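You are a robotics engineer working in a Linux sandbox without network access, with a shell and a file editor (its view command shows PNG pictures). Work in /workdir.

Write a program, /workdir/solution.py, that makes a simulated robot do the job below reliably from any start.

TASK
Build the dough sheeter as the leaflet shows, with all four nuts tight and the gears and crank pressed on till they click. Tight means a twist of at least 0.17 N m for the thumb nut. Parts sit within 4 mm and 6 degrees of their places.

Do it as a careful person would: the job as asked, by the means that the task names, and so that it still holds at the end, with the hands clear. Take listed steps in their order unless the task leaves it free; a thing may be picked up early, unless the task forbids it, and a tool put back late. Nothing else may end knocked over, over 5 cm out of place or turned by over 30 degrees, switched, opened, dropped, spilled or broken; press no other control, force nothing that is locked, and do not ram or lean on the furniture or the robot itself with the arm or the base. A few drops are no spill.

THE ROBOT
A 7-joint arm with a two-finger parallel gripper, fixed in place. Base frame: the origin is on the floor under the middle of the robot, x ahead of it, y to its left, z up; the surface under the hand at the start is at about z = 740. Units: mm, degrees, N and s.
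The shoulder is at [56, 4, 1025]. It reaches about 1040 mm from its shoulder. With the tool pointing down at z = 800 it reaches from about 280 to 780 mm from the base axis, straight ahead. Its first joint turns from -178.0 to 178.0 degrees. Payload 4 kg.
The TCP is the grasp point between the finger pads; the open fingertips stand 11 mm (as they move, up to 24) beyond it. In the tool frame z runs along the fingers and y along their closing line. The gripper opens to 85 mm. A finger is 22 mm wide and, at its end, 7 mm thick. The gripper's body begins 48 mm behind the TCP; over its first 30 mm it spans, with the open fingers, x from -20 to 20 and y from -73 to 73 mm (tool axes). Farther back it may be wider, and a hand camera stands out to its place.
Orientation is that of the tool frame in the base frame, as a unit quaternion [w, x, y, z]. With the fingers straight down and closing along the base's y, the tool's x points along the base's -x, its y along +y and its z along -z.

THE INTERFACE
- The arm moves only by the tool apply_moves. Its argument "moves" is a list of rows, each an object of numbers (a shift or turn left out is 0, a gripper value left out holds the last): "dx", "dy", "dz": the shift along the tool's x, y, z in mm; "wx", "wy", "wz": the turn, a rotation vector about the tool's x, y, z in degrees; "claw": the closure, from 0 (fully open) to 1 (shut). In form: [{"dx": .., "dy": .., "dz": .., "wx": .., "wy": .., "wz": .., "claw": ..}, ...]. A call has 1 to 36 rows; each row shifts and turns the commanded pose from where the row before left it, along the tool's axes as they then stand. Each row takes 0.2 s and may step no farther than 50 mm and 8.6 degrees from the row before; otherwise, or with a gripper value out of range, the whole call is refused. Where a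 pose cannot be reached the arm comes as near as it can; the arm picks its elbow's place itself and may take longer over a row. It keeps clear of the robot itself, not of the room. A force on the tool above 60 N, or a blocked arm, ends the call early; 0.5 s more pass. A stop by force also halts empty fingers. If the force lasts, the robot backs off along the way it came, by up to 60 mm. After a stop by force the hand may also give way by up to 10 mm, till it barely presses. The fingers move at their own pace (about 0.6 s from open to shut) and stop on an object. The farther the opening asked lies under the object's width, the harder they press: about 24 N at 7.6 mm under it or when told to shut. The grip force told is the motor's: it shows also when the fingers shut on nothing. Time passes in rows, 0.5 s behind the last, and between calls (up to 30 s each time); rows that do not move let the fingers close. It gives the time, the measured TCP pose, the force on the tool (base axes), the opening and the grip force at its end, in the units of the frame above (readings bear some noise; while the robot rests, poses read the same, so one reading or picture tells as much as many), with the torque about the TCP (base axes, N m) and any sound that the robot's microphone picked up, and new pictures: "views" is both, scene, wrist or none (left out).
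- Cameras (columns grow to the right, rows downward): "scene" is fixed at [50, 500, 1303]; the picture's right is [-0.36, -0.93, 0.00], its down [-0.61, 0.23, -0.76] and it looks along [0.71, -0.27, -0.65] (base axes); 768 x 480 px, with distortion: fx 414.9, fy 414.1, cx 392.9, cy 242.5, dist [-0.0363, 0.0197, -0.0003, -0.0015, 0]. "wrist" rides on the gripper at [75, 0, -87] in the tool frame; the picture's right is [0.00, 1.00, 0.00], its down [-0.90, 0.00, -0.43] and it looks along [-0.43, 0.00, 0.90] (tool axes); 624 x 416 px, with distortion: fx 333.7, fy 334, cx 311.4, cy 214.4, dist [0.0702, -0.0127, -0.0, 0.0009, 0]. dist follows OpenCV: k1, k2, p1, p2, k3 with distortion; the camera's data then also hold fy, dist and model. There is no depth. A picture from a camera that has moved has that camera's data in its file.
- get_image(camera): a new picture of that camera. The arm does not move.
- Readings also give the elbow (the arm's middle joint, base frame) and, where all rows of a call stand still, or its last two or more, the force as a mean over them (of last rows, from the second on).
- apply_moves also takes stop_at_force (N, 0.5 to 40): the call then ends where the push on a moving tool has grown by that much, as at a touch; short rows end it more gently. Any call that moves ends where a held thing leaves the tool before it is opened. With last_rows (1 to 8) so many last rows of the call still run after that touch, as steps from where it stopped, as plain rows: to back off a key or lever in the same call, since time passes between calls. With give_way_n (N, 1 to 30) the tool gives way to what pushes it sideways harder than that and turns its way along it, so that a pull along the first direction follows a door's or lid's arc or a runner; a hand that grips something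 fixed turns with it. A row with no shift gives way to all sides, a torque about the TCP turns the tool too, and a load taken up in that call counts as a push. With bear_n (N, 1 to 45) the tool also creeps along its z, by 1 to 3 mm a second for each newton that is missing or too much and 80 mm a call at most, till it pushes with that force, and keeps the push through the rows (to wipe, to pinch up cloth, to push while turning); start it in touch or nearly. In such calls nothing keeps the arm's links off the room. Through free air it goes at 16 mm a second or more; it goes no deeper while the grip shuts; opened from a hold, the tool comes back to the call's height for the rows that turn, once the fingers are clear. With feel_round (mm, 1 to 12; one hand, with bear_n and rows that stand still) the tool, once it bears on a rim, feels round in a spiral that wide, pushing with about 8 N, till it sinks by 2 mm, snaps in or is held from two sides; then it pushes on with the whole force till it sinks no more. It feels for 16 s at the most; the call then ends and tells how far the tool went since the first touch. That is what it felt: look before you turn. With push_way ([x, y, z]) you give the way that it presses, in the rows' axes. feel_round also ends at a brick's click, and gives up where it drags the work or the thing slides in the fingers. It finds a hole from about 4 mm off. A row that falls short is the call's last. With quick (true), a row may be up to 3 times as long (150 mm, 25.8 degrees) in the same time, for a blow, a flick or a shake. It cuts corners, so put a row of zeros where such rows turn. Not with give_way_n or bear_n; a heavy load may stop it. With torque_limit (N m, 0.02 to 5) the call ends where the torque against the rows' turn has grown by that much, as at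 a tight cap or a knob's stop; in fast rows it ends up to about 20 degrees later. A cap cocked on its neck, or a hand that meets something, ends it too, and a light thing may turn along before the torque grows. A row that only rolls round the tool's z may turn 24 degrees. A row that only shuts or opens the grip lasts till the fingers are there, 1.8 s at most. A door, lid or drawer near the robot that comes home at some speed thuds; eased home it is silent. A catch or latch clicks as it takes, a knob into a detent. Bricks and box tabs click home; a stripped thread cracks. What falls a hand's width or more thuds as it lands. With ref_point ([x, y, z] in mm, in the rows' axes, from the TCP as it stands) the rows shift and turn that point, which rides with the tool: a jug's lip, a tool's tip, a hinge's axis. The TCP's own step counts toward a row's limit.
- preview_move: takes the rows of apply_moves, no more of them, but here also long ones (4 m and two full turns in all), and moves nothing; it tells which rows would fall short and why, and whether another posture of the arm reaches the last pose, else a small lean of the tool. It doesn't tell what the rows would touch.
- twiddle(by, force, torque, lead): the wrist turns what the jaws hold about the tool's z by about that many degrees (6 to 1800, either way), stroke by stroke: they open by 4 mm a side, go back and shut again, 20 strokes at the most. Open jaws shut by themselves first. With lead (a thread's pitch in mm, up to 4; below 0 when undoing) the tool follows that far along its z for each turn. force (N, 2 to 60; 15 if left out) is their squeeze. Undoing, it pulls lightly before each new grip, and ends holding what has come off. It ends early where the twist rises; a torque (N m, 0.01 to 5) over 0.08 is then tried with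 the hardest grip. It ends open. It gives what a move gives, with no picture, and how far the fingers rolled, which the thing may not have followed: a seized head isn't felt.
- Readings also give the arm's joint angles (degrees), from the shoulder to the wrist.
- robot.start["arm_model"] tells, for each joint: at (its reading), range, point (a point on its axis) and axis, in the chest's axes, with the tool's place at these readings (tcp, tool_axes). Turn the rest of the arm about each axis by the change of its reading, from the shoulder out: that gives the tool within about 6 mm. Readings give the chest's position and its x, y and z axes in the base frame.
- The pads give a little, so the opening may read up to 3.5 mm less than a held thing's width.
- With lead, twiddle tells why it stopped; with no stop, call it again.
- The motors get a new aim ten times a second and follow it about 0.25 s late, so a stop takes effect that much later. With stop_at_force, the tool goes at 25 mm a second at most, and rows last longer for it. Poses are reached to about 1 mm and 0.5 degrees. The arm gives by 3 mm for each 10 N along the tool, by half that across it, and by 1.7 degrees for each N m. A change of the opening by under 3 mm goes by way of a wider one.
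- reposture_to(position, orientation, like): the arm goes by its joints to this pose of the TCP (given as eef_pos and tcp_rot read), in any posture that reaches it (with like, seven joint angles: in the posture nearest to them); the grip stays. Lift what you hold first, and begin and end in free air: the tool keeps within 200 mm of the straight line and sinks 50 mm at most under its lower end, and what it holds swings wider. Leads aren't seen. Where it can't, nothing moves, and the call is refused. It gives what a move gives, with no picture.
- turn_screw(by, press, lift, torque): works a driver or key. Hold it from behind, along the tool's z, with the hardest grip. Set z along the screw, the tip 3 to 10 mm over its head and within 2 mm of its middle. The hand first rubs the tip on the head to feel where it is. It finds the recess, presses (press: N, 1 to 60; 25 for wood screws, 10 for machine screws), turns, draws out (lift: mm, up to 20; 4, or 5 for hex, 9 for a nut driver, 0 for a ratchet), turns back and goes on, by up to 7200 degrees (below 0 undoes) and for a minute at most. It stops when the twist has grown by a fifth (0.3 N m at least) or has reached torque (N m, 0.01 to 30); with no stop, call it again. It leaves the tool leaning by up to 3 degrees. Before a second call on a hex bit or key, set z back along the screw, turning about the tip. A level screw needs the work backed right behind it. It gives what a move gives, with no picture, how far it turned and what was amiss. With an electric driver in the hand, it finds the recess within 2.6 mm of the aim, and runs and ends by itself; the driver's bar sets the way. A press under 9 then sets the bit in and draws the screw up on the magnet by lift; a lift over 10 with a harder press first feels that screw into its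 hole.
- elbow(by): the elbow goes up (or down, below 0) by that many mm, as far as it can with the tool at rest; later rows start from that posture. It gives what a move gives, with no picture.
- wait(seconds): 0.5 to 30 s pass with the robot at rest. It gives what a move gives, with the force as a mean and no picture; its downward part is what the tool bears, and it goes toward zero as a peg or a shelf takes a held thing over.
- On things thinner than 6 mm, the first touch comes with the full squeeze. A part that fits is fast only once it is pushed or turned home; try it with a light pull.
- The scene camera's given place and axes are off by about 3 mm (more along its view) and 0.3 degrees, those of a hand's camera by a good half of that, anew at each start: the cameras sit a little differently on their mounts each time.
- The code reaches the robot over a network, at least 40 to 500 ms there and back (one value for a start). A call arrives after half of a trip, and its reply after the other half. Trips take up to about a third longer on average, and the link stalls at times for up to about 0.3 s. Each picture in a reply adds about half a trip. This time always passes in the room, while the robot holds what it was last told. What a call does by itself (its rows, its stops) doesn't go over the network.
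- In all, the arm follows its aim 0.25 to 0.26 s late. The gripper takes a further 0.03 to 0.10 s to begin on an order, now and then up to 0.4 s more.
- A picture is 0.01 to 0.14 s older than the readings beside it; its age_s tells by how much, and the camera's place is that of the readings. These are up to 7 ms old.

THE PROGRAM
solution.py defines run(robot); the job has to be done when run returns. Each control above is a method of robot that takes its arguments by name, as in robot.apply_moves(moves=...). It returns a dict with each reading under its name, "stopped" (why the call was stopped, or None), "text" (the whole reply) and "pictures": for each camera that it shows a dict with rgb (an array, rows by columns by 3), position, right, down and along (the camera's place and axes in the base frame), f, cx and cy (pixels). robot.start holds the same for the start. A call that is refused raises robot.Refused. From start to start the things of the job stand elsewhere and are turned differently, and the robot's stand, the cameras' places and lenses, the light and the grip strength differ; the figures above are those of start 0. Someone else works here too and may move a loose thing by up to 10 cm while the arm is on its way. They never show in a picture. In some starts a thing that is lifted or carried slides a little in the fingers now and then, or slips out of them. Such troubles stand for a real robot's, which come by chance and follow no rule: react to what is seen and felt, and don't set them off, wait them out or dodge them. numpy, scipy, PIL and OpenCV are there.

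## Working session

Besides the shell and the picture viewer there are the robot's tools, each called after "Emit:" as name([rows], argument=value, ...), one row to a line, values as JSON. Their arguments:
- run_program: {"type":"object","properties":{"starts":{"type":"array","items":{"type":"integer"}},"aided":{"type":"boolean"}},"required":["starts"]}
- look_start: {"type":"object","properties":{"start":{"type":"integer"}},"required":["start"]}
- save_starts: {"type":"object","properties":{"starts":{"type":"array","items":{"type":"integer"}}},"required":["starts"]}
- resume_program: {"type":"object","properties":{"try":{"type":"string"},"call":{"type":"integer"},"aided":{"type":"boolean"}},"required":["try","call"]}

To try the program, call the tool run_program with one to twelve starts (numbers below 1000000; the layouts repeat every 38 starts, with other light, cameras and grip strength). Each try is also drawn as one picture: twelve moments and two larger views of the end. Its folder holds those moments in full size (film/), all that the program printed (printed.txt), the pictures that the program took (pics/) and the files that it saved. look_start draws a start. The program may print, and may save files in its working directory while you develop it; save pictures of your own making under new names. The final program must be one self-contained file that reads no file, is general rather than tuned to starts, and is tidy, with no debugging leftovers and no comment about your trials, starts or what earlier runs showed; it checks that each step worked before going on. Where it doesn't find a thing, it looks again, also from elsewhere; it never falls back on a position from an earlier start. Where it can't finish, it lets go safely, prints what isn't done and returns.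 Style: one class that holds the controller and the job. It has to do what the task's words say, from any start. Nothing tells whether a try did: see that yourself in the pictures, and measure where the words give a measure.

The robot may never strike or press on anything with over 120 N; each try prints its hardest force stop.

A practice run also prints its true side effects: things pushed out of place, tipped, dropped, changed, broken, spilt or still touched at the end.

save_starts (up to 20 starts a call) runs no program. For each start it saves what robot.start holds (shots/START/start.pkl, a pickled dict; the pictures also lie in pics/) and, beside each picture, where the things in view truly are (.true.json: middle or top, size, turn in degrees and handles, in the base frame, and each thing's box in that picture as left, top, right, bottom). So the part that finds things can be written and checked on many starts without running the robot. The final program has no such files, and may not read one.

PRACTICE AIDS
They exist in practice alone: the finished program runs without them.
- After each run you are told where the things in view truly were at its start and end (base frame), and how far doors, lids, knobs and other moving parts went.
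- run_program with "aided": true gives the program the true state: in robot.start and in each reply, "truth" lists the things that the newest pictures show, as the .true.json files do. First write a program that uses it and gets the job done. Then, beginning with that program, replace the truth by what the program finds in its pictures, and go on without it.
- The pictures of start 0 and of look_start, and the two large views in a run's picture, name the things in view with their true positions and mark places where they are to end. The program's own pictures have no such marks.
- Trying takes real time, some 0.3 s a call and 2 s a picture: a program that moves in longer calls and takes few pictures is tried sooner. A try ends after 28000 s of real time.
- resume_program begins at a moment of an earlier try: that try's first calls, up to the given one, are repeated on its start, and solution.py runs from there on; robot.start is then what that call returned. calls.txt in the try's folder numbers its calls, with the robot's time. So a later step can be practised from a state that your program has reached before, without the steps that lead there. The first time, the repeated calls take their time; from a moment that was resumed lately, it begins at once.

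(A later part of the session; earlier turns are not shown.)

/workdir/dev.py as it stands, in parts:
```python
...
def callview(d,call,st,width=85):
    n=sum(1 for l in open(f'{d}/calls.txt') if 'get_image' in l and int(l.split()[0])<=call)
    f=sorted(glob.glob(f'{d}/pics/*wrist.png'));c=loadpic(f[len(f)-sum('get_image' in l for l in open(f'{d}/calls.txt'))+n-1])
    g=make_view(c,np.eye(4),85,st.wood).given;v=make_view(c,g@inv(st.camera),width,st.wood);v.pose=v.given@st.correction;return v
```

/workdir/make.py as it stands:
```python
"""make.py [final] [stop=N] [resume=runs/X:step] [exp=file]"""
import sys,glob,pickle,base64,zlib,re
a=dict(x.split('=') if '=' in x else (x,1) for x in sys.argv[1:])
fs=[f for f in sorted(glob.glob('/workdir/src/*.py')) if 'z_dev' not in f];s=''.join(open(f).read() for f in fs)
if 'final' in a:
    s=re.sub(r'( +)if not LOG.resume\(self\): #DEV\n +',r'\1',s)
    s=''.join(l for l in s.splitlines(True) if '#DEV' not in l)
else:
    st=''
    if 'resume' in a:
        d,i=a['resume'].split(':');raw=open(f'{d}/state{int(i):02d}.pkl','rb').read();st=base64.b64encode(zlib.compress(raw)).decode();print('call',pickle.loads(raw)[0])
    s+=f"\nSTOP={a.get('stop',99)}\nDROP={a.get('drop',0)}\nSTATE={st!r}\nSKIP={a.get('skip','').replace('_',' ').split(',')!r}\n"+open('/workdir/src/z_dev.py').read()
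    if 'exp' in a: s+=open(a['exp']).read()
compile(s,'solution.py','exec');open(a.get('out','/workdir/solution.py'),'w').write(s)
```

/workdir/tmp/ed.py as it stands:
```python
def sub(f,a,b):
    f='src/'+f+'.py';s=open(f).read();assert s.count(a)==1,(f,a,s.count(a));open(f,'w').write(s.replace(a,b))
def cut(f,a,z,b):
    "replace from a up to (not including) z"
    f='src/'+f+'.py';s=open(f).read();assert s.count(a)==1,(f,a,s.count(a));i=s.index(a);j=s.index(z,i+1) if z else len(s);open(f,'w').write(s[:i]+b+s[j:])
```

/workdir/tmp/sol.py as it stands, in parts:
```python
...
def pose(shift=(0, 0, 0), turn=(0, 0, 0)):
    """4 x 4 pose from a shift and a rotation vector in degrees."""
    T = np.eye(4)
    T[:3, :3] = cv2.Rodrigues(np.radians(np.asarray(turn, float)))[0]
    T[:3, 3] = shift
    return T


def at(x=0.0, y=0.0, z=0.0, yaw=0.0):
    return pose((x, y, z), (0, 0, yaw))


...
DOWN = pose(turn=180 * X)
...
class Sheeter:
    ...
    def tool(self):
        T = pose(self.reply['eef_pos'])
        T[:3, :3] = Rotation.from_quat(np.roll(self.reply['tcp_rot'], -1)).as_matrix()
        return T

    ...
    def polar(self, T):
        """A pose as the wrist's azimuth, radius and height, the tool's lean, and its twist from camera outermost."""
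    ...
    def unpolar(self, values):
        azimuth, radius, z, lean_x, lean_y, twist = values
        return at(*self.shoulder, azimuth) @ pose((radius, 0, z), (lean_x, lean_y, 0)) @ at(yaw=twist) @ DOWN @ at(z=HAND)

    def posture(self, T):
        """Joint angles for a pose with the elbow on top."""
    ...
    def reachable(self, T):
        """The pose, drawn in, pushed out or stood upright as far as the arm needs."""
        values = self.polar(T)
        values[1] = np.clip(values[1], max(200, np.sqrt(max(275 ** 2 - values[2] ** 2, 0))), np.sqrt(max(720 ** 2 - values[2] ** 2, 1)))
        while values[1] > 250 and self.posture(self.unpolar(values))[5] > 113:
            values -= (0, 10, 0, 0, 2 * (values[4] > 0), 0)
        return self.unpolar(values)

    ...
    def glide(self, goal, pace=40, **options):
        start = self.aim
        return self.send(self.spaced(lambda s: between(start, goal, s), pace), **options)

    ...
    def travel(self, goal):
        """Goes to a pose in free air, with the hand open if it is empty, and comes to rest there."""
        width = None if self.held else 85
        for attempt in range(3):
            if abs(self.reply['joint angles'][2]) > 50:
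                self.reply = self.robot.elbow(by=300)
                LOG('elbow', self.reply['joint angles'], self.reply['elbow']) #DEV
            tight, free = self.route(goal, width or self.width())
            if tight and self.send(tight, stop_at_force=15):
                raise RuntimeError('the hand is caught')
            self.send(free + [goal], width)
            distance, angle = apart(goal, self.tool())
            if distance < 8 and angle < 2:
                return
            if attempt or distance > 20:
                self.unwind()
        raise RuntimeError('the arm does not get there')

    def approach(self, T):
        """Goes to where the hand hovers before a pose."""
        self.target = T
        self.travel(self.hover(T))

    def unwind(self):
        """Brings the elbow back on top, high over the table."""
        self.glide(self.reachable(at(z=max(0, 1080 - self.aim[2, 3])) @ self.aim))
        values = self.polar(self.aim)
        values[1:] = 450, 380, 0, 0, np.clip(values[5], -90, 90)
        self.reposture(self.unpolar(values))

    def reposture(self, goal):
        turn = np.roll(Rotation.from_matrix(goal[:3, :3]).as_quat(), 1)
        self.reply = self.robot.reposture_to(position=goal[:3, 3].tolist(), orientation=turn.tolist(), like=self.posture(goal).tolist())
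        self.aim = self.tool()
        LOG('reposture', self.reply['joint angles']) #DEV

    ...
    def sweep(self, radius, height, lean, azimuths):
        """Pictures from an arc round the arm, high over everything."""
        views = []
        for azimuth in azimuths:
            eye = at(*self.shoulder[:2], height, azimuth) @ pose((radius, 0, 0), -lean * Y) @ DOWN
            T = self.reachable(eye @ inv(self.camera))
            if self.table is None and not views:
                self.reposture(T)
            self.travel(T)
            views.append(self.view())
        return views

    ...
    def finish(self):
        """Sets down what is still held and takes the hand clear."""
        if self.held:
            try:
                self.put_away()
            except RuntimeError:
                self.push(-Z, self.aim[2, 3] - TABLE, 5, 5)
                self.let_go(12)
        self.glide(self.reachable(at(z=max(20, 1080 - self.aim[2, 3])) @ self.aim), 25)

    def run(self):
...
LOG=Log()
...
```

```bash
cd /workdir && cat src/c_see.py
```

```text
def colours(rgb, wood):
    """Masks of the colours that tell the parts apart, judged against the colour of the table's wood."""
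    r, g, b = cv2.split(cv2.GaussianBlur(rgb, (0, 0), 0.8) * np.float32((185, 140, 100) / wood) + 4)
    neutral = (b > 0.72 * r) & (b < 1.2 * r)
    return dict(red=(r > 1.75 * g) & (b > 0.58 * g), blue=b > 1.2 * r, gold=(b < 0.56 * g) & (r < 1.9 * g),
                pale=neutral & (g > 135), steel=neutral & (g > 75), mirror=neutral | (g < 95), grey=neutral & (g < 190),
                dark=(b > 0.66 * r) & (b < 1.2 * r) & (g < 120),
                wood=(r > 1.15 * g) & (r < 1.6 * g) & (g > 1.2 * b) & (g < 1.75 * b) & (g > 50))


def bearings(view, blur):
    """For each of eight directions, where the picture has an edge across it within `blur` pixels."""
    if blur not in view.edges:
        smooth = cv2.GaussianBlur(view.rgb, (0, 0), 0.8)
        gx, gy = cv2.Sobel(smooth, -1, 1, 0), cv2.Sobel(smooth, -1, 0, 1)
        c, s = (gx * gx - gy * gy).sum(2), (2 * gx * gy).sum(2)
        size = np.hypot(c, s) + 1e-6
        strength = ((np.sqrt(size) - 20) / 70).clip(0, 1) / size
        maps = []
        for a in np.arange(8) * np.pi / 4:
            m = cv2.dilate(np.float32(((c * np.cos(a) + s * np.sin(a) - 0.6 * size) / 0.3).clip(0, size) * strength),
                           np.ones((2 * blur - 1,) * 2))
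            maps.append(np.uint8(255 * cv2.GaussianBlur(m, (0, 0), 0.5 * blur)))
        view.edges[blur] = np.array(maps)
    return view.edges[blur]


def inside(view, uv, margin=5):
    return ((uv > margin) & (uv < np.array(view.rgb.shape[1::-1]) - 1 - margin)).all(-1)


def unhidden(view, points, others):
    """Which points lie in the picture with none of the other (shape, pose) pairs before them."""
    eye = view.pose[:3, 3]
    q = put(inv(view.pose), points)
    seen = inside(view, project(view, q)) & (q[:, 2] > 20)
    rays = points - eye
    for shape, T in others:
        middle = put(T, shape.middle) - eye
        t = (rays @ middle / (rays * rays).sum(1)).clip(0, 1)
        near = seen & (np.linalg.norm(rays * t[:, None] - middle, axis=1) < shape.radius)
        if near.any():
            seen[near] = ~shadowed(shape, put(inv(T), points[near]), put(inv(T), eye))
    return seen


def edges_of(view, pieces, others):
    """Points and directions, in the room, of what the picture shows of the edges of (shape, pose) pairs."""
    points, ways = [], []
    for i, (shape, T) in enumerate(pieces):
        p, w = outline(shape, put(inv(T), view.pose[:3, 3]))
        p = put(T, p)
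        seen = unhidden(view, p, view.hand + others + pieces[:i] + pieces[i + 1:])
        points.append(p[seen])
        ways.append(w[seen] @ T[:3, :3].T)
    return np.vstack(points), np.vstack(ways)


def measure(view, points, ways, reach):
    """Per edge point: pixels to the picture's edge, a weight, and how the pixel moves across the edge with the point."""
    C = inv(view.pose)
    uv = project(view, put(C, points))
    rates = np.stack([project(view, put(C, points + 0.1 * e)) - uv for e in np.eye(3)], -1) * 10
    along = (rates @ ways[:, :, None])[:, :, 0]
    length = np.linalg.norm(along, axis=1) + 1e-9
    normal = along[:, ::-1] * (1, -1) / length[:, None]
    offset, contrast = trace(view, uv, normal, reach)
    return offset, (contrast / 25).clip(0, 1) ** 2, (normal[:, :, None] * rates).sum(1), length / np.linalg.norm(rates[:, 0], axis=1)


def solve(J, offset, weight, reach, sigma, x):
    """Robust step for parameters that stand at x and are believed to lie within sigma of zero."""
    step, prior = np.zeros(len(x)), 1 / np.square(sigma)
    for _ in range(5):
        w = weight / (1 + ((offset - J @ step) / (0.25 * reach)) ** 2)
        step = np.linalg.solve(J.T @ (J * w[:, None]) + np.diag(prior), J.T @ (w * offset) - prior * x)
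    return step


def fit(views, pieces, others, pivot, sigma, reaches=(6, 4, 3, 2, 2), focus=np.inf):
    """Moves (shape, pose) pairs as one onto the pictures' edges, by up to about sigma along and about the pivot's axes.

    Edges count less beyond `focus` from the pivot. Gives the motion, the share of the edges that were found, and how much edge was in sight.
    """
    x, motion, R = np.zeros(6), np.eye(4), pivot[:3, :3]
    for i, reach in enumerate(reaches):
        if i % 3 == 0:
            since = inv(motion)
            sights = [(v, *edges_of(v, [(s, motion @ T) for s, T in pieces], others)) for v in views]
            sights = [s for s in sights if len(s[1])]
            if not sights:
                return motion, 0.0, 0
        M, rows = motion @ since, []
        for view, points, ways in sights:
            points = put(M, points)
            offset, found, rate, length = measure(view, points, ways @ M[:3, :3].T, reach)
            arm = points - put(motion, pivot[:3, 3])
            length = length / (1 + (np.linalg.norm(arm, axis=1) / focus) ** 4)
            rows.append(np.c_[offset, found, length, rate @ R, np.radians(cross(arm, rate)) @ R])
        rows = np.vstack(rows)
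        offset, found, length, J = rows[:, 0], rows[:, 1], rows[:, 2], rows[:, 3:]
        step = solve(J, offset, found * length, reach, sigma, x)
        x += step
        motion = pivot @ pose(x[:3], x[3:]) @ inv(pivot)
    return motion, found * np.exp(-((offset - J @ step) / 1.1) ** 2) @ length / (length.sum() + 6), length.sum()


def scan(views, shape, poses, shifts, blur):
    """The best of all given poses, each tried at all given shifts, by the directions of the pictures' edges."""
    score, count = np.zeros((2, len(poses), len(shifts)))
    for view in views:
        maps, C = bearings(view, blur), inv(view.pose)
        for i, T in enumerate(poses):
            points, ways = outline(shape, put(inv(T), view.pose[:3, 3]), 1 + len(shape.points) // 170)
            q = put(C @ T, points)
            uv = project(view, q + np.r_[np.zeros((1, 3)), C[:3, :3].T][:, None])
            along = project(view, q + ways @ (C @ T)[:3, :3].T) - uv[0]
            k = np.round(np.arctan2(-along[:, 0], along[:, 1]) * 8 / np.pi).astype(int) % 8
            uv = np.float32(uv[0] + np.tensordot(shifts, uv[1:] - uv[0], 1))
            w = cv2.remap(view.open.view(np.uint8), uv, None, cv2.INTER_NEAREST) * np.linalg.norm(along, axis=1)
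            uv[..., 1] += k * maps.shape[1]
            score[i] += (cv2.remap(maps.reshape(-1, maps.shape[2]), uv, None, cv2.INTER_NEAREST) * w).sum(1) / 255
            count[i] += w.sum(1)
    score /= count + 0.15 * count.max() + 1e-6
    i, j = np.unravel_index(score.argmax(), score.shape)
    return pose(shifts[j]) @ poses[i], score[i, j]


def share(views, colour, points, others):
    """Share of the sights of these points that show the colour."""
    hits = []
    for view in views:
        u, v = project(view, put(inv(view.pose), points[unhidden(view, points, view.hand + others)])).round().astype(int).T
        hits.append(view.colours[colour][v, u])
    hits = np.concatenate(hits)
    return (hits.sum() + 0.25) / (len(hits) + 0.5)


def likeness(views, kind, T, others):
    """How well the pictures' colours agree with a thing of this kind at this pose, from 0 to 1."""
    return min(1, share(views, kind.colour, put(T, kind.shape.bulk), others) / 0.5)


def marked(views, kind, T, others):
    """How well the pictures agree with the marks that tell a thing from its like."""
    return np.prod([1 - 0.4 * abs(share(views, 'wood', put(T, [(x + d, 0, 0) for d in (-3, 0, 3)]), others) - bare) for x, bare in kind.marks])


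def isolated(views, kind, T, others):
    """How well a dark thing on the table stands out from what is round it, as the dark floor beyond the edge does not."""
    if kind.colour != 'dark' or put(T, kind.shape.skin)[:, 2].min() > TABLE + 5:
        return 1
    ring = np.array([put(at(*T[:2, 3], TABLE + 1, yaw), (kind.shape.radius + 6) * X) for yaw in range(0, 360, 20)])
    return min(1, (1 - share(views, 'dark', ring, others + [(kind.shape, T)])) / 0.8) ** 2


def grid(half, step):
    r = np.arange(-round(half / step), round(half / step) + 1) * step
    return np.array([(a, b, 0) for a in r for b in r], float)


REJECTED = [] #DEV
LYING, LEANING = (8, 8, 0.01, 0.01, 0.01, 10), (8, 8, 4, 6, 6, 10)
FLOOR = np.stack(np.meshgrid(np.arange(-200, 1150, 4.0), np.arange(-900, 1000, 4.0), [TABLE], indexing='ij'), -1)[:, :, 0]


def cell(points):
    """Index of points in a map over FLOOR."""
    index = np.round((points - FLOOR[0, 0])[..., :2] / 4).astype(int).clip(0, np.array(FLOOR.shape[:2]) - 1)
    return index[..., 0], index[..., 1]


def silhouettes(view, things):
    """Mask of the pixels that (shape, pose) pairs cover, with a rim round them."""
    covered = np.zeros(view.rgb.shape[:2], np.uint8)
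    for shape, T in things:
        for corners in shape.corners:
            cv2.fillConvexPoly(covered, cv2.convexHull(np.int32(project(view, put(inv(view.pose) @ T, corners)))), 1)
    return cv2.dilate(covered, np.ones((9, 9))) > 0


def from_above(views, colour, height, known=()):
    """Map over FLOOR of the share of the pictures that show this colour at this height over the table, known things apart."""
    hits, seen = np.zeros((2, *FLOOR.shape[:2]), np.float32)
    for view in views:
        q = put(inv(view.pose), FLOOR[::4, ::4] + height * Z)
        uv = np.float32(np.where(q[..., 2:] > 20, project(view, q), -999))
        uv = cv2.warpAffine(uv, np.float32([[4, 0, 0], [0, 4, 0]]), FLOOR.shape[1::-1], borderMode=cv2.BORDER_REPLICATE)
        shown = view.open & ~silhouettes(view, known)
        hits += sample(np.float32(view.colours[colour] & shown), uv)
        seen += sample(np.float32(shown), uv)
    return hits / (seen + 0.2)


def peaks(cover, bulk, yaws, most):
    """Poses on the table at which the footprint of these points best matches a patch of a map over FLOOR."""
    left, top, width, height = cv2.boundingRect(np.uint8(cover > 0.2))
    if not width:
        return []
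    window = np.s_[max(top - 8, 0):top + height + 8, max(left - 8, 0):left + width + 8]
    bins = np.arange(-0.5, 0.6 + 2 * (half := int(np.abs(bulk[:, :2]).max() * 1.3 / 4) + 8)) * 4 - 4 * half
    scores = []
    for yaw in yaws:
        foot = np.float32(np.histogram2d(*put(at(yaw=yaw), bulk)[:, :2].T, bins)[0] / len(bulk))
        scores.append(cv2.filter2D(cover[window], -1, cv2.GaussianBlur(foot, (0, 0), 0.7) - 0.7 * cv2.GaussianBlur(foot, (0, 0), 4)))
    best = np.max(scores, axis=0)
    i, j = np.nonzero((best > 0.1) & (best >= cv2.dilate(best, np.ones((9, 9)))))
    return [at(*FLOOR[window][i[k], j[k]], yaws[np.argmax([s[i[k], j[k]] for s in scores])]) for k in np.argsort(-best[i, j])[:most]]


def table_top(views):
    """Map over FLOOR of the wooden table."""
    wood = cv2.morphologyEx(np.uint8(from_above(views, 'wood', 0) > 0.5), cv2.MORPH_OPEN, np.ones((3, 3)))
    rims = cv2.findContours(wood, cv2.RETR_EXTERNAL, cv2.CHAIN_APPROX_SIMPLE)[0]
    return cv2.fillConvexPoly(np.zeros_like(wood), cv2.convexHull(max(rims, key=cv2.contourArea)), 1)


def leaflet_pose(views, table):
    """The leaflet's foot is a pale strip of known length with the table before it and at both its ends."""
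    pale, wood = from_above(views, 'pale', 3) * table, from_above(views, 'wood', 0)
    offsets, best = np.pad(np.mgrid[-240:241:4, -240:241:4].transpose(1, 2, 0), ((0, 0), (0, 0), (0, 1))), (0, None)
    for yaw in range(-180, 1, 3):
        x, y, _ = np.moveaxis(put(at(yaw=-yaw), offsets), -1, 0)
        strips = ((pale, (abs(x) < 206) & (y > 0) & (y < 14)), (wood, (abs(x) < 206) & (y < 0) & (y > -14)),
                  (wood, (abs(abs(x) - 224) < 10) & (abs(y - 5) < 10)))
        score = np.prod([cv2.filter2D(m, -1, np.float32(strip / strip.sum())) for m, strip in strips], axis=0)
        if score.max() > best[0]:
            best = score.max(), at(*FLOOR.reshape(-1, 3)[score.argmax()], yaw)
    return best[1] if best[0] > 0.15 else None


def judge(views, kind, T, others, sigma=LYING):
    """The merit and the pose of a resting thing that is fitted to the pictures from a pose nearby."""
    motion, found, _ = fit(views, [(kind.shape, T)], others, pose(T[:3, 3]), sigma)
    return found * likeness(views, kind, motion @ T, others), motion @ T


def guesses(views, kind, rest, spot, yaws, others, sigma=LYING):
    """Poses, each with its merit, that a thing could have if it rests in this way near the spot, turned by one of the yaws."""
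    shape = kind.shape
    middle = pose(put(rest, shape.bulk).mean(0) * (1, 1, 0))
    sight = [unhidden(v, put(spot @ rest, shape.bulk[:40]), v.hand + others).mean() / apart(v.pose, spot)[0] for v in views]
    views = [views[i] for i in np.argsort(sight)[::-1][:3] if sight[i] > 0]
    step = float(np.clip(shape.radius / 14, 2.5, 5))
    for group in yaws if views else ():
        blur = int(np.clip(round(step * 220 / apart(views[0].pose, spot)[0]) + 1, 2, 6))
        T, score = scan(views, shape, [spot @ middle @ at(yaw=yaw) @ inv(middle) @ rest for yaw in group], grid(4 * step, step), blur)
        if score > 0.25:
            merit, T = judge(views, kind, T, others, sigma)
            yield merit * marked(views, kind, T, others) * isolated(views, kind, T, others), T


def footprints(things):
    """Map over FLOOR of the ground that (shape, pose) pairs stand on."""
    ground = np.zeros(FLOOR.shape[:2], np.uint8)
    for shape, T in things:
        cv2.fillConvexPoly(ground, cv2.convexHull(np.int32(cell(put(T, shape.skin))[::-1]).T.copy()), 1)
    return ground


def room_in(ground):
    """Map over FLOOR of the distance to the rim of a map's ground."""
    return 4 * cv2.distanceTransform(ground, cv2.DIST_L2, 5)


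def leanings(kind):
    """Poses in which a thing has one side on the ground and the other on something else."""
    for (_, rest), axis in product(kind.ladder, (X, Y)):
        length = np.ptp(put(rest, kind.shape.skin) @ cross(Z, axis))
        for side, angle in product(BOTH, {min(40, np.degrees(rise / length)) for rise in (15, 32)}):
            T = pose(turn=side * angle * axis) @ rest
            yield at(z=-put(T, kind.shape.skin)[:, 2].min()) @ T


def sightings(views, kind, known, masked, rests, ground, level, most, sigma):
    """Merits and poses of a thing in each of the rests, at so many of the spots on a map's ground that show its colour.

    A ground at a level over the table is the base's plate, on which dark things show only by their edges.
    """
    @lru_cache(None)
    def cover(colour, height):
        return from_above(views, colour, level + height, masked) * ground

    for rest in rests:
        bulk, upright = put(rest, kind.shape.bulk), abs(rest[2, 2]) > 0.999
        spin = max(kind.spin, 1) if upright else 360
        if kind.shape.radius > 37:
            yaws = [np.arange(-16, 17, 4) + turn for turn in range(0, spin, 180)]
        else:
            yaws = [np.arange(0, spin, 9)]
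        if level and kind.colour == 'dark':
            spots = [pose(point) for point in FLOOR[::5, ::5][ground[::5, ::5] > 0] if sigma is LYING]
        else:
            colour = 'steel' if kind.colour == 'mirror' and upright else kind.colour
            spots = peaks(cover(colour, 2 * round(np.percentile(bulk[:, 2], 75) / 2)), bulk, np.arange(0, spin, 12), most)
        for spot in spots:
            yield from guesses(views, kind, rest, at(z=level) @ spot, yaws, known, sigma)


def discover(views, ground, names, known, tumbled=False, least=0.3):
    """Poses of things of the named kinds on a map's ground, apart from the known (shape, pose) pairs; the surest first.

    A tumbled thing may lie on any side, on the table or on the base's plate, and may lean on something.
    """
    base = [(shape, T) for shape, T in known if shape is KINDS['base'].shape]
    found, free, plate = [], ground * (1 - footprints(known)), ground * footprints(base)
    for name in sorted(set(names)):
        kind, most, options = KINDS[name], 2 * names.count(name) + 6, []
        masked = [(shape, T) for shape, T in known if tumbled and (kind.colour in ('dark', 'mirror') or shape is not KINDS['base'].shape)]
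        ways = [(1, kind.rests, free, 0, most, LYING), (0.8 if kind.colour == 'dark' else 1, kind.rests, plate, PLATE, most, LYING),
                (0.85, leanings(kind), ground, 0, 2, LEANING), (0.8, leanings(kind), plate, PLATE, 1, LEANING)]
        for weight, *way in ways if tumbled else [(1, kind.rests[:1], free, 0, most, LYING)]:
            if all(merit < 0.6 for merit, _, _ in options):
                options += [(weight * merit, name, T) for merit, T in sightings(views, kind, known, masked, *way)]
        found += options
    names, taken = list(names), []
    for merit, name, T in sorted(found, key=lambda f: -f[0]):
        shape = KINDS[name].shape
        clash = any((depth(other, put(inv(U) @ T, shape.bulk)) < 0).mean() > 0.08
                    for other, U in known + [(KINDS[n].shape, U) for n, U, _ in taken])
        if merit > least and name in names and not clash:
            names.remove(name)
            taken.append((name, T, merit))
        else: REJECTED.append((name, T, merit, clash)) #DEV
    return taken


def like_wood(pixels, wood):
    r, g, b = ((pixels + 1) / wood).T
    return (abs(r / g - 1) < 0.07) & (abs(b / g - 1) < 0.1) & (g > 0.4)


def wood_colour(rgb):
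    """Colour of the table, which is the strongest brown in a picture of it."""
    pixels = np.float32(rgb[::4, ::4]).reshape(-1, 3) + 1
    r, g, b = pixels.T
    brown = pixels[(r > 1.1 * g) & (r < 1.7 * g) & (g > 1.1 * b) & (g < 1.8 * b) & (g > 40)]
    wood = np.median(brown[np.argsort(brown[:, 2] / brown[:, 0])[:len(brown) // 2]], axis=0)
    for _ in range(2):
        wood = np.median(pixels[like_wood(pixels, wood)], axis=0)
    return wood


def make_view(picture, tool, width, wood):
    """A picture of the hand's camera with what is needed to measure in it; wood is the table's colour."""
    rgb, given = np.float32(picture['rgb']), np.eye(4)
    given[:3] = np.column_stack([picture[key] for key in ('right', 'down', 'along', 'position')])
    given[:3, :3] = Rotation.from_matrix(given[:3, :3]).as_matrix()
    view = Item(rgb=rgb, given=given, pose=given, dist=picture['dist'], edges={}, tool=tool, hand=[(fingers(round(width)), tool)],
                K=np.array([[picture['f'], 0, picture['cx']], [0, picture['fy'], picture['cy']], [0, 0, 1]]))
    view.open = ~silhouettes(view, view.hand)
    pixels = rgb[::4, ::4][view.open[::4, ::4]]
    wooden = pixels[like_wood(pixels, wood)]
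    view.colours = colours(rgb, wood * (np.median(wooden[:, 1]) / wood[1] if len(wooden) > 500 else 1))
    return view


def calibrate(views, things):
    """The camera's true pose in its given frame, from pictures of several (shape, pose) pairs that lie on the table."""
    x, sigma = np.zeros(6 + 3 * len(things)), np.r_[2.5, 2.5, 2.5, 0.25, 0.25, 0.25, np.full(3 * len(things), 8)]
    for reach in (5, 3, 2, 2):
        moved = [(shape, pose((*d[:2], 0)) @ T @ at(yaw=d[2])) for (shape, T), d in zip(things, x[6:].reshape(-1, 3))]
        rows = []
        for view in views:
            view.pose = view.given @ pose(x[:3], x[3:6])
            for i, (shape, T) in enumerate(moved):
                if not inside(view, project(view, put(inv(view.pose) @ T, shape.bulk))).any():
                    continue
                points, ways = edges_of(view, [(shape, T)], moved[:i] + moved[i + 1:])
                if len(points):
                    offset, found, rate, length = measure(view, points, ways, reach)
                    J, R = np.zeros((len(points), len(x))), view.pose[:3, :3]
                    J[:, :6] = -np.c_[rate @ R, np.radians(cross(points - view.pose[:3, 3], rate)) @ R]
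                    J[:, 6 + 3 * i:9 + 3 * i] = np.c_[rate[:, :2], np.radians(cross(points - T[:3, 3], rate)[:, 2])]
                    rows.append(np.c_[offset, found * length, J])
        rows = np.vstack(rows)
        x += solve(rows[:, 2:], rows[:, 0], rows[:, 1], reach, sigma, x)
    return pose(x[:3], x[3:6])
```

```bash
cd /workdir && cat src/a_geom.py src/b_parts.py; cat tmp/t9.py tmp/ed.py tmp/st.py
```

```text
def unit(v):
    v = np.asarray(v, float)
    return v / np.linalg.norm(v, axis=-1, keepdims=True)


def cross(a, b):
    return a[..., (1, 2, 0)] * b[..., (2, 0, 1)] - a[..., (2, 0, 1)] * b[..., (1, 2, 0)]


def pose(shift=(0, 0, 0), turn=(0, 0, 0)):
    """4 x 4 pose from a shift and a rotation vector in degrees."""
    T = np.eye(4)
    T[:3, :3] = cv2.Rodrigues(np.radians(np.asarray(turn, float)))[0]
    T[:3, 3] = shift
    return T


def at(x=0.0, y=0.0, z=0.0, yaw=0.0):
    return pose((x, y, z), (0, 0, yaw))


def frame(origin, z, y):
    """Pose whose z axis is z and whose y axis lies nearest to y."""
    z = unit(z)
    x = unit(cross(np.asarray(y, float), z))
    T = np.eye(4)
    T[:3] = np.column_stack([x, cross(z, x), z, origin])
    return T


def put(T, points):
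    return np.asarray(points, float) @ T[:3, :3].T + T[:3, 3]


def turn_of(T):
    return Rotation.from_matrix(T[:3, :3]).as_rotvec(degrees=True)


def yaw_of(T):
    return np.degrees(np.arctan2(T[1, 0], T[0, 0]))


def apart(A, B):
    """Distance and angle between two poses."""
    return np.linalg.norm(A[:3, 3] - B[:3, 3]), np.linalg.norm(turn_of(inv(A) @ B))


def between(A, B, s):
    """The pose at share s of the straight way from A to B."""
    return pose(s * (B[:3, 3] - A[:3, 3])) @ A @ pose(turn=s * turn_of(inv(A) @ B))


def prism(axis, lo, hi, corners, cut=False, radius=None):
    """Convex solid: corners run anticlockwise in the two axes that follow `axis`."""
    e = np.roll(np.eye(3), -axis, axis=0)
    ring = np.asarray(corners, float) @ e[1:]
    along = unit(np.roll(ring, -1, axis=0) - ring)
    sides = cross(along, e[0])
    return Item(axis=e[0], lo=lo, hi=hi, ring=ring, along=along, sides=sides, cut=cut, radius=radius,
                normals=np.vstack([sides, e[0], -e[0]]), offsets=np.r_[(sides * ring).sum(1), hi, -lo])


def box(x, y, z, cut=False):
    """Box from three ranges; a single number is a width about zero."""
    (x0, x1), (y0, y1), (z0, z1) = [(-r / 2, r / 2) if np.isscalar(r) else sorted(r) for r in (x, y, z)]
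    return prism(2, z0, z1, [(x0, y0), (x1, y0), (x1, y1), (x0, y1)], cut)


def rod(axis, lo, hi, middle, diameter, cut=False):
    n = 12 if diameter < 11 else 24
    a = (np.arange(n) - 0.5) * 2 * np.pi / n
    corners = np.c_[np.cos(a), np.sin(a)] * diameter / 2 / np.cos(np.pi / n) + middle
    return prism(axis, lo, hi, corners, cut, diameter / 2)


def depth(shape, points):
    """Signed distance, a little short of the true one, from points to a shape (below 0 inside)."""
    d = np.maximum.reduceat(points @ shape.normals.T - shape.offsets, shape.starts, axis=1)
    outer = d[:, ~shape.cut].min(1)
    return np.maximum(outer, -d[:, shape.cut].min(1)) if shape.cut.any() else outer


def shadowed(shape, points, eye):
    """Which points the shape hides from the eye."""
    gap = shape.offsets + shape.slack - points @ shape.normals.T
    rate = (eye - points) @ shape.normals.T
    t = gap / np.where(np.abs(rate) < 1e-9, 1e-9, rate)
    enter = np.maximum.reduceat(np.where(rate < -1e-9, t, 0), shape.starts, axis=1).clip(0)
    leave = np.minimum.reduceat(np.where(rate >= -1e-9, t, 1), shape.starts, axis=1).clip(None, 1)
    hit = (enter < leave)[:, ~shape.cut]
    for j in np.flatnonzero(shape.cut):
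        hit &= (enter[:, ~shape.cut] < enter[:, j:j + 1]) | (leave[:, ~shape.cut] > leave[:, j:j + 1])
    return hit.any(1)


def spread(a, b, step):
    n = max(1, round(np.linalg.norm(b - a) / step))
    return a + (np.arange(n)[:, None] + 0.5) / n * (b - a)


def build(solids, step=2.5):
    """Shape from solids and cuts, with points along its sharp edges and points on its skin."""
    counts = [len(s.offsets) for s in solids]
    cut = np.array([s.cut for s in solids])
    shape = Item(normals=np.vstack([s.normals for s in solids]), offsets=np.concatenate([s.offsets for s in solids]),
                 starts=np.cumsum([0] + counts[:-1]), cut=cut, slack=np.repeat(np.where(cut, 0.15, -0.15), counts),
                 rounds=np.array([(*(p + s.ring.mean(0)), *s.axis, s.radius) for s in solids if s.radius and not s.cut
                                  for p in spread(s.lo * s.axis, s.hi * s.axis, step)]).reshape(-1, 7),
                 corners=[np.vstack([s.ring + s.lo * s.axis, s.ring + s.hi * s.axis]) for s in solids if not s.cut])
    lines = []
    for s in solids:
        for i, (a, b) in enumerate(zip(s.ring, np.roll(s.ring, -1, axis=0))):
            for h in (s.lo, s.hi):
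                rim = spread(a, b, 1e3 if s.radius else step) + h * s.axis
                lines.append((rim, s.along[i], s.axis, s.sides[i]))
            foot, u, v = ((a + b) / 2, s.sides[i], s.along[i]) if s.radius else (a, s.along[i], -s.along[i - 1])
            if not s.radius or i % 3 == 0:
                lines.append((spread(foot + s.lo * s.axis, foot + s.hi * s.axis, step), s.axis, u, v))
    points = np.vstack([line[0] for line in lines])
    way, u, v = [np.vstack([np.tile(line[k], (len(line[0]), 1)) for line in lines]) for k in (1, 2, 3)]
    inside = sum(depth(shape, points + 0.1 * (i * u + j * v)) < 0 for i in (1, -1) for j in (1, -1))
    first = np.zeros(len(points), bool)
    first[np.unique(points.round(1), axis=0, return_index=True)[1]] = True
    sharp = (inside % 2 == 1) & first
    shape.points, shape.ways, shape.skin = points[sharp], way[sharp], points[(inside > 0) & (inside < 3) & first]
    shape.low, shape.high = shape.skin.min(0), shape.skin.max(0)
    shape.middle = (shape.low + shape.high) / 2
    shape.radius = np.linalg.norm(shape.skin - shape.middle, axis=1).max()
    cloud = np.random.default_rng(0).uniform(shape.low, shape.high, (2000, 3))
    shape.bulk = cloud[depth(shape, cloud) < -0.5][:300]
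    return shape


def clearance(movers, things, within):
    """Least gap between two lists of (shape, pose) pairs; gaps wider than `within` are not told apart."""
    gap = within
    for a, A in movers:
        skin = put(A, a.skin)
        low, high = skin.min(0) - within, skin.max(0) + within
        for b, B in things:
            middle, half = put(B, b.middle), np.abs(B[:3, :3]) @ (b.high - b.middle)
            if (middle + half < low).any() or (middle - half > high).any():
                continue
            for solid, points in ((a, put(inv(A) @ B, b.skin)), (b, put(inv(B), skin))):
                points = points[((points > solid.low - within) & (points < solid.high + within)).all(1)]
                if len(points):
                    gap = min(gap, depth(solid, points).min())
    return gap


def outline(shape, eye, stride=1):
    """Points and directions of the edges and round outlines that the shape shows to the eye."""
    centre, axis, radius = shape.rounds[:, :3], shape.rounds[:, 3:6], shape.rounds[:, 6:]
    out = eye - centre
    out -= axis * (out * axis).sum(1, keepdims=True)
    c = radius / np.maximum(np.linalg.norm(out, axis=1, keepdims=True), radius)
    rims = [centre + c * (c * out + side * np.sqrt(1 - c * c) * cross(axis, out)) for side in BOTH]
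    points, ways = np.vstack([shape.points, *rims])[::stride], np.vstack([shape.ways, axis, axis])[::stride]
    proud = np.vstack([shape.points, *(centre + 1.02 * (rim - centre) for rim in rims)])[::stride]
    seen = ~shadowed(shape, proud, eye)
    return points[seen], ways[seen]


def project(view, q):
    """Pixels of points given in the camera's frame."""
    z = np.maximum(q[..., 2], 1.0)
    x, y = (q[..., 0] / z).clip(-1.6, 1.6), (q[..., 1] / z).clip(-1.6, 1.6)
    k1, k2, p1, p2, k3 = view.dist
    r = x * x + y * y
    s = 1 + r * (k1 + r * (k2 + r * k3))
    return np.stack([view.K[0, 0] * (x * s + 2 * p1 * x * y + p2 * (r + 2 * x * x)) + view.K[0, 2],
                     view.K[1, 1] * (y * s + p1 * (r + 2 * y * y) + 2 * p2 * x * y) + view.K[1, 2]], -1)


def sample(image, uv):
    """Image values at pixel positions given as an array of rows by columns by two."""
    return cv2.remap(image, uv.astype(np.float32), None, cv2.INTER_LINEAR)


def trace(view, uv, normal, reach):
    """Offset along the normal, and contrast, of the picture's best edge near each pixel."""
    s = np.arange(-reach - 1.5, reach + 1.6, 0.5)
    line = uv[:, None] + s[:, None] * normal[:, None]
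    side = (normal[:, ::-1] * (1, -1))[:, None]
    profile = sum(sample(view.rgb, line + k * side) for k in (-1, 0, 1)) / 3
    slope = np.linalg.norm(profile[:, 3:] - profile[:, :-3], axis=2)
    s = s[1:-2] + 0.25
    peak = (slope[:, 1:-1] >= slope[:, 2:]) & (slope[:, 1:-1] > slope[:, :-2])
    merit = peak * np.sqrt(slope[:, 1:-1]) * np.exp(-0.7 * (s[1:-1] / reach) ** 2)
    k = merit.argmax(1) + 1
    a, b, c = [slope[np.arange(len(k)), k + j] for j in (-1, 0, 1)]
    return s[k] + (0.25 * (a - c) / np.minimum(a - 2 * b + c, -1e-6)).clip(-0.3, 0.3), b * (merit.max(1) > 0)


def slider(height, seats):
    """A block that runs in a cheek's slot, with half-round seats in its top (1) or bottom (-1)."""
    return ([box(25.6, 39.5, height - 0.4)] + [box(19.5, (s * 14.35, s * 19.75), height - 0.4, True) for s in BOTH]
            + [rod(0, -12.8, 12.8, (0, s * height / 2), 14, True) for s in seats])


def bores(height):
    return [rod(2, -height / 2, height / 2, (0, s * 30), 7.7, True) for s in BOTH]


def roller(end):
    return [rod(0, -66, 66, (0, 0), 40), rod(0, -68, 68, (0, 0), 36), rod(0, -98, 98, (0, 0), 12), rod(0, 98, end, (0, 0), 8)]


def gear():
    tooth = np.array([(16.5, -1.8, 0), (24.8, -0.6, 0), (24.8, 0.6, 0), (16.5, 1.8, 0)])
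    return ([rod(0, -7.5, 7.5, (0, 0), 34.9), rod(0, -7.5, 7.5, (0, 0), 9.5, True)]
            + [prism(0, -7.5, 7.5, put(at(yaw=a), tooth)[:, :2]) for a in range(15, 360, 30)])


def fingertip(width):
    """How far the fingertips stand beyond the TCP."""
    return np.interp(width, (25, 42, 60, 85), (24.5, 23, 20, 11.5))


def grip(point, closing, width, bites, cost=0, pitches=range(0, 360, 10), rough=False):
    """Poses of the tool, in a thing's frame, that close across it at a point which the fingertips pass by a bite.

    A rough grip serves only to set a thing down elsewhere.
    """
    start = frame(point, cross(X if abs(closing[0]) < 0.8 else Y, closing), closing)
    return [Item(pose=start @ pose(turn=pitch * Y) @ at(z=bite - fingertip(width), yaw=flip), width=width, cost=cost + 0.7 * rank, rough=rough)
            for pitch in pitches for flip in (0, 180) for rank, bite in enumerate(bites)]


def turns(axis, step, flip=None):
    """The turns about an axis, with or without a half turn about another, that leave a thing looking the same."""
    return [pose(turn=a * axis) @ pose(turn=f) for a in range(0, 360, step) for f in ([UP] if flip is None else [UP, 180 * flip])]


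def kind(solids, colour, rests, grips=(), same=(np.eye(4),), spin=180, step=2.5, marks=(), props=(), good=1):
    """A kind of thing: its shape, the ways it can rest and the yaw after which it repeats.

    It can be mounted from the first `good` rests. Props are poses on an edge from which it tips into the first by itself.
    The ladder ranks the ways to set it on the table by the quarter turns that they leave to do.
    Marks are places along its x axis that tell it from its like: there the table shows (True) or does not.
    """
    shape = build(solids, step)
    rests, props = ([pose((0, 0, height), turn) for height, turn in ways] for ways in (rests, props))
    ladder = [(0 if i < good else 1 + (rest[2, 2] < -0.5), rest) for i, rest in enumerate(rests) if put(rest, shape.skin)[:, 2].min() < 2]
    ladder = sorted(ladder + [(0, prop) for prop in props], key=lambda rung: rung[0])
    return Item(shape=shape, colour=colour, grips=grips, same=same, spin=spin, marks=marks, rests=rests, ladder=ladder)


def slider_kind(height, seats, colour):
    grips = (grip((0, 0, height / 2 - 5), X, 25.8, (9, 6, 3)) + grip((0, 0, 0), X, 25.8, (7, 3, 0, -3), 3, rough=True)
             + grip((0, 0, 0), Y, 39.7, (7, 3, 0, -3), 3, rough=True))
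    rests = [(height / 2, UP), (12.9, FLAT), (19.85, ON_END)] + [(height / 2, OVER)] * (len(seats) == 1)
    return kind(slider(height, seats), colour, rests, grips, turns(Z, 180, X if len(seats) == 2 else None), step=2)


def roller_kind(end):
    grips = [g for x in (0, -20, 20) for g in grip((x, 0, 0), Y, 40, (10, 6), abs(x) / 4)]
    return kind(roller(end), 'pale', [(26, UP), (20, UP)], grips, turns(X, 10), 360, 4, [(107, False), (123, end < 123)], good=2)


def gear_kind(colour):
    grips = [g for x in (6, 3) for g in grip((x, 0, 0), Y, 48.6, (12, 9, 5, 2), 2 - x / 3)]
    return kind(gear(), colour, [(24.3, UP), (7.5, FLAT)], grips, turns(X, 30, Z))


UP, ON_END, FLAT, OVER = (0, 0, 0), (90, 0, 0), (0, 90, 0), (180, 0, 0)
KINDS = {
    'base': kind([box(210, (-112, 54.6), (0, 16))] + [box((s * 57, s * 63), (-98.7, -33.1), (8, 16), True) for s in BOTH]
                 + [rod(2, 16, 162, (s * 82, t * 30), 5.8) for s in BOTH for t in BOTH], 'grey', [(0, UP)],
                 [g for s in BOTH for t in BOTH for way in (X, Y) for g in grip((s * 82, t * 30, 112), way, 5.8, (10,))], spin=360, step=4),
    'leaflet': kind([prism(0, -210, 210, [(0, 0), (152, 0), (152, 257), (148.5, 257)])], 'pale', [(0, UP)], spin=360, step=8),
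    'rack': kind([box(130, 120, (0, 12))], None, [(0, UP)], step=6),
    'cheek': kind([box(17.5, (s * 15.2, s * 42.7), 120) for s in BOTH] + [box(17.5, 30.4, (-60, -38))] + bores(120), 'red',
                  [(60, UP), (9, FLAT), (43, ON_END), (60, OVER)],
                  [g for s in BOTH for g in grip((0, s * 29, 50), Y, 27.7, (14, 7)) + grip((0, s * 29, 50), X, 17.7, (14, 7), 2)
                   + grip((0, s * 29, 0), Y, 27.7, (6, 2, -1), 4, rough=True) + grip((0, s * 29, 0), X, 17.7, (9, 3), 4, rough=True)],
                  turns(Z, 180), step=3),
    'bronze bearing': slider_kind(20, [1], 'gold'),
    'gap block': slider_kind(43, BOTH, 'blue'),
    'top bearing': slider_kind(34, [-1], 'pale'),
    'white roller': roller_kind(114),
    'steel roller': roller_kind(130),
    'cap bar': kind([box(17.7, 85.7, 16)] + bores(16), 'red', [(8, UP), (9, FLAT)],
                    grip((0, 0, 0), X, 17.7, (5.5, 2, -1)) + grip((0, 0, 0), Z, 16, (-4,), 0, (90, 270), True)
                    + [g for y in (0, -30, 30) for way, width in ((X, 17.7), (Z, 16)) for g in grip((0, y, 0), way, width, (4, -2), 3 + abs(y) / 15, rough=True)],
                    turns(Z, 180, X), props=[(17, (0, 38, 0))]),
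    'thumb nut': kind([rod(2, -3, 8, (0, 0), 24), rod(2, -8.5, -3, (0, 0), 14), rod(2, -8.5, 8, (0, 0), 7.4, True)], 'dark',
                      [(8.5, UP), (12.2, FLAT), (11, (0, 47.7, 0)), (8.5, OVER)],
                      grip((0, 0, 2), Y, 24.4, (7, 3, 0, -2)) + grip((0, 0, -3), Y, 24.4, (3.3,), 3, rough=True), turns(Z, 15), 0),
    'white gear': gear_kind('pale'),
    'black gear': gear_kind('dark'),
    'crank': kind([rod(0, -7.5, 7.5, (0, 0), 20), rod(0, 7.5, 14.7, (0, 0), 17), box((8.5, 14.7), (0, 61.5), 13),
                   rod(0, 18, 56.3, (58, 0), 22), rod(0, 15.5, 58.8, (58, 0), 16), rod(0, -7.5, 7.5, (0, 0), 9, True)],
                  'pale', [(10.3, UP), (10.3, OVER), (10.2, (-27, -85.9, 0))],
                  [g for way in (put(pose(turn=roll * X), Y) for roll in range(0, 180, 15))
                   for g in grip((29, 58, 0), way, 22, (7, 3), 0, (-30, -15, 0, 15, 30, 150, 165, 180, 195, 210))
                   + grip((40, 58, 0), way, 22, (0,), 3, (45, 135, 225, 315), True)]
                  + grip((11.6, 29, 0), X, 6.2, (6, 2), 3, rough=True) + grip((0, 0, 0), Y, 20, (6, 2), 5, rough=True), spin=360, step=2, good=2),
    'feed bridge': kind([box((s * 58.1, s * 61.9), 63.6, 90) for s in BOTH] + [box(116.2, 63.6, (23, 26))], 'mirror',
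                        [(45, UP), (31.8, ON_END), (45, OVER), (61.9, FLAT)],
                        [g for s in BOTH for y in (0, -8, 8) for g in grip((s * 60, y, 39), X, 3.8, (7.5, 3), abs(y) / 8)]
                        + [g for s in BOTH for g in grip((s * 60, 0, 0), X, 3.8, (0,), 3, rough=True) + grip((s * 52, 0, 25), Y, 63.6, (8,), 3, rough=True)],
                        turns(Z, 180), step=4),
}
KINDS['crank'].shape.bulk = KINDS['crank'].shape.bulk[KINDS['crank'].shape.bulk[:, 0] < 15]


def step(name, seat, travel, host='base', way=-Z, spins=(np.eye(4),), lean=30, short=0, gap=16, thread=0):
    """A part's seat in the sheeter's frame, and how far and which way it goes there from where it first meets its host.

    The tool may lean by so many degrees there and may have to let go so many mm short of the seat. The part is
    lined up a gap before its host, and is screwed along the last mm of its way if there is a thread.
    """
    return Item(name=name, seat=at(*seat) @ at(z=0.6), travel=travel, host=host, way=way, spins=spins, lean=lean, short=short,
                gap=gap, thread=thread, snaps=way[0] != 0, part=None)


def leaflet_steps():
    sides = (-82, 82)
    return [*(step('cheek', (x, 0, 76), 146) for x in sides),
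            *(step('bronze bearing', (x, 0, 48), 98, 'cheek', short=28) for x in sides),
            step('white roller', (0, 0, 58.3), 22, 'bronze bearing'),
            *(step('gap block', (x, 0, 79.5), 78, 'cheek') for x in sides),
            step('steel roller', (0, 0, 101.3), 22, 'gap block'),
            *(step('top bearing', (x, 0, 118), 35, 'cheek') for x in sides),
            *(step('cap bar', (x, 0, 144), 26) for x in sides),
            *(step('thumb nut', (x, y, 160.5), 10, spins=turns(Z, 30), lean=1, thread=5.7) for x in sides for y in (-30, 30)),
            step('white gear', (106, 0, 58.3), 15.5, 'white roller', -X, [pose(turn=a * X) for a in (0, -30, 30)], 50, gap=26),
            step('black gear', (106, 0, 101.3), 31.5, 'steel roller', -X, [pose(turn=a * X) for a in (-15, 15, -45, 45)], 50, gap=12),
            step('crank', (121.5, 0, 101.3), 16, 'steel roller', -X, turns(X, 15), 40, gap=12),
            step('feed bridge', (0, -65.9, 53), 8)]


@lru_cache(None)
def fingers(width):
    """Shape of the fingers and their links in the tool's frame."""
    h, tip, knuckle = width / 2, fingertip(width), 62 + width * 0.16
    link = np.float32([(h + 1, tip - 37), (8, -60), (30, -95), (knuckle, -90), (knuckle, -62), (h + 30, tip - 48), (h + 14, tip - 36)])
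    return build([solid for s in BOTH for solid in (
        box(22, (s * h, s * (h + 7)), (tip - 37, tip)), box(22, (s * (h + 7), s * (h + 13.5)), (tip - 38, tip - 5)),
        prism(0, -18, 18, cv2.convexHull(link * np.float32((s, 1)))[:, 0]))], 4)


WRIST = build([box(40, 40, (-78, -48)), box(40, 84, (-100, -68)), rod(2, -150, -97, (0, 0), 76), rod(2, -330, -150, (0, 0), 92),
               box((-52, -30), 32, (-112, -80)), box((30, 97), 28, (-114, -81)), box((30, 82), 92, (-165, -135))], 6)
exec(open('tmp/st.py').read())
d='runs/024_start64';me=load(d,4);st=state(d,4)
p=[t for t in me.things if t.name=='white roller'][0];me.forget(p)
for calls in((159,161),(193,195),(221,223)):
    vs=[callview(d,k,st) for k in calls];REJECTED.clear()
    known=me.pieces(*(t for t in me.things if t.name=='rack'))
    f=discover(vs,me.table*(np.linalg.norm(FLOOR-(541,-100,740),axis=2)<150),['white roller'],known,tumbled=True)
    print(calls,[(T[:3,3].round(),round(yaw_of(T)),round(m,2)) for n,T,m in f],[(T[:3,3].round(),round(yaw_of(T)),round(m,2),c) for n,T,m,c in REJECTED[:5]])
    k=KINDS['white roller']
    for y in(134,-46):
        m,T=judge(vs,k,at(541,-99.5,760,y),known);print(y,round(m,2),T[:3,3].round(),round(marked(vs,k,T,known),2))
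def sub(f,a,b):
    f='src/'+f+'.py';s=open(f).read();assert s.count(a)==1,(f,a,s.count(a));open(f,'w').write(s.replace(a,b))
def cut(f,a,z,b):
    "replace from a up to (not including) z"
    f='src/'+f+'.py';s=open(f).read();assert s.count(a)==1,(f,a,s.count(a));i=s.index(a);j=s.index(z,i+1) if z else len(s);open(f,'w').write(s[:i]+b+s[j:])
import subprocess;subprocess.run('python3 make.py out=tmp/sol.py',shell=True)
exec(open('/workdir/dev.py').read());exec(compile(open('tmp/sol.py').read(),'tmp/sol.py','exec'))
def load(d,i):
    s=int(d.split('start')[-1])%38;st=pickle.load(open(f'shots/{s}/start.pkl','rb'));me=Sheeter(Item(start=st))
    c,v,parts=pickle.load(open(f'{d}/state{i:02d}.pkl','rb'));vars(me).update(v)
    for t,p in zip(me.steps,parts): t.part=p
    return me
```

```bash
cd /workdir && export OMP_NUM_THREADS=1 && rm -rf src_v6 && cp -r src src_v6 && cat > tmp/e1.py <<'EOF'
exec(open('tmp/ed.py').read())
cut('d_arm',"    def unwind(self):",None,'''    def unwind(self, *goals):
        """Brings the elbow on top, at one of the goals or else high over the table, wherever the arm finds a way to."""
        azimuth, *_, twist = self.polar(self.aim)
        near = [self.unpolar((azimuth + turn, 450, 380, 0, 0, np.clip(twist, -limit, limit))) for turn in (0, -30, 30) for limit in (90, 0)]
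        for goal in (*goals, *near):
            with suppress(self.robot.Refused):
                turn = np.roll(Rotation.from_matrix(goal[:3, :3]).as_quat(), 1)
                self.reply = self.robot.reposture_to(position=goal[:3, 3].tolist(), orientation=turn.tolist(), like=self.posture(goal).tolist())
                break
            LOG('refused', self.polar(goal)) #DEV
        else:
            self.reply = self.robot.elbow(by=300)
        self.aim = self.tool()
        LOG('reposture', self.reply['joint angles']) #DEV
''')
sub('d_arm',"""            if attempt or distance > 20:
                self.unwind()""","""            if attempt or distance > 20:
                self.rise()
                self.unwind()""")
sub('d_arm',"""    def approach(self, T):""","""    def rise(self):
        self.glide(self.reachable(at(z=max(20, 1080 - self.aim[2, 3])) @ self.aim), 25)

    def approach(self, T):""")
sub('e_look',"self.reposture(T)","self.unwind(T)")
sub('f_job',"        self.glide(self.reachable(at(z=max(20, 1080 - self.aim[2, 3])) @ self.aim), 25)\n","        self.rise()\n")
EOF
python3 tmp/e1.py
cat > tmp/x_rep.py <<'EOF'

def experiment(me):
    T = me.reachable(at(*me.shoulder[:2], 1170, -64) @ pose((550, 0, 0)) @ DOWN @ inv(me.camera))
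    print('q0', np.round(me.reply['joint angles']))
    me.unwind(T) if me.reply['joint angles'][6] > 130 else me.unwind()
    print('q1', np.round(me.reply['joint angles']), LOG.calls)
    me.travel(T)
    print('q2', np.round(me.reply['joint angles']), LOG.calls)
EOF
python3 make.py exp=tmp/x_rep.py
sed -i "s|f=sorted(glob.glob(f'{d}/pics/\*wrist.png'));c=loadpic(f\[len|f=sorted(glob.glob(f'{d}/pics/*wrist.png'),key=lambda p:int(os.path.basename(p).split('_')[0]));c=loadpic(f[len|" dev.py; grep -n "key=lambda p" dev.py | cut -c1-120; ls runs/024_start64/pics | head -5; ls runs/024_start64/pics | wc -l
```

```text
35:    f=sorted(glob.glob(f'{d}/pics/*wrist.png'),key=lambda p:int(os.path.basename(p).split('_')[0]));c=loadpic(f[len(f
000_scene.json
000_scene.png
000_wrist.json
000_wrist.png
004_wrist.json
610
```

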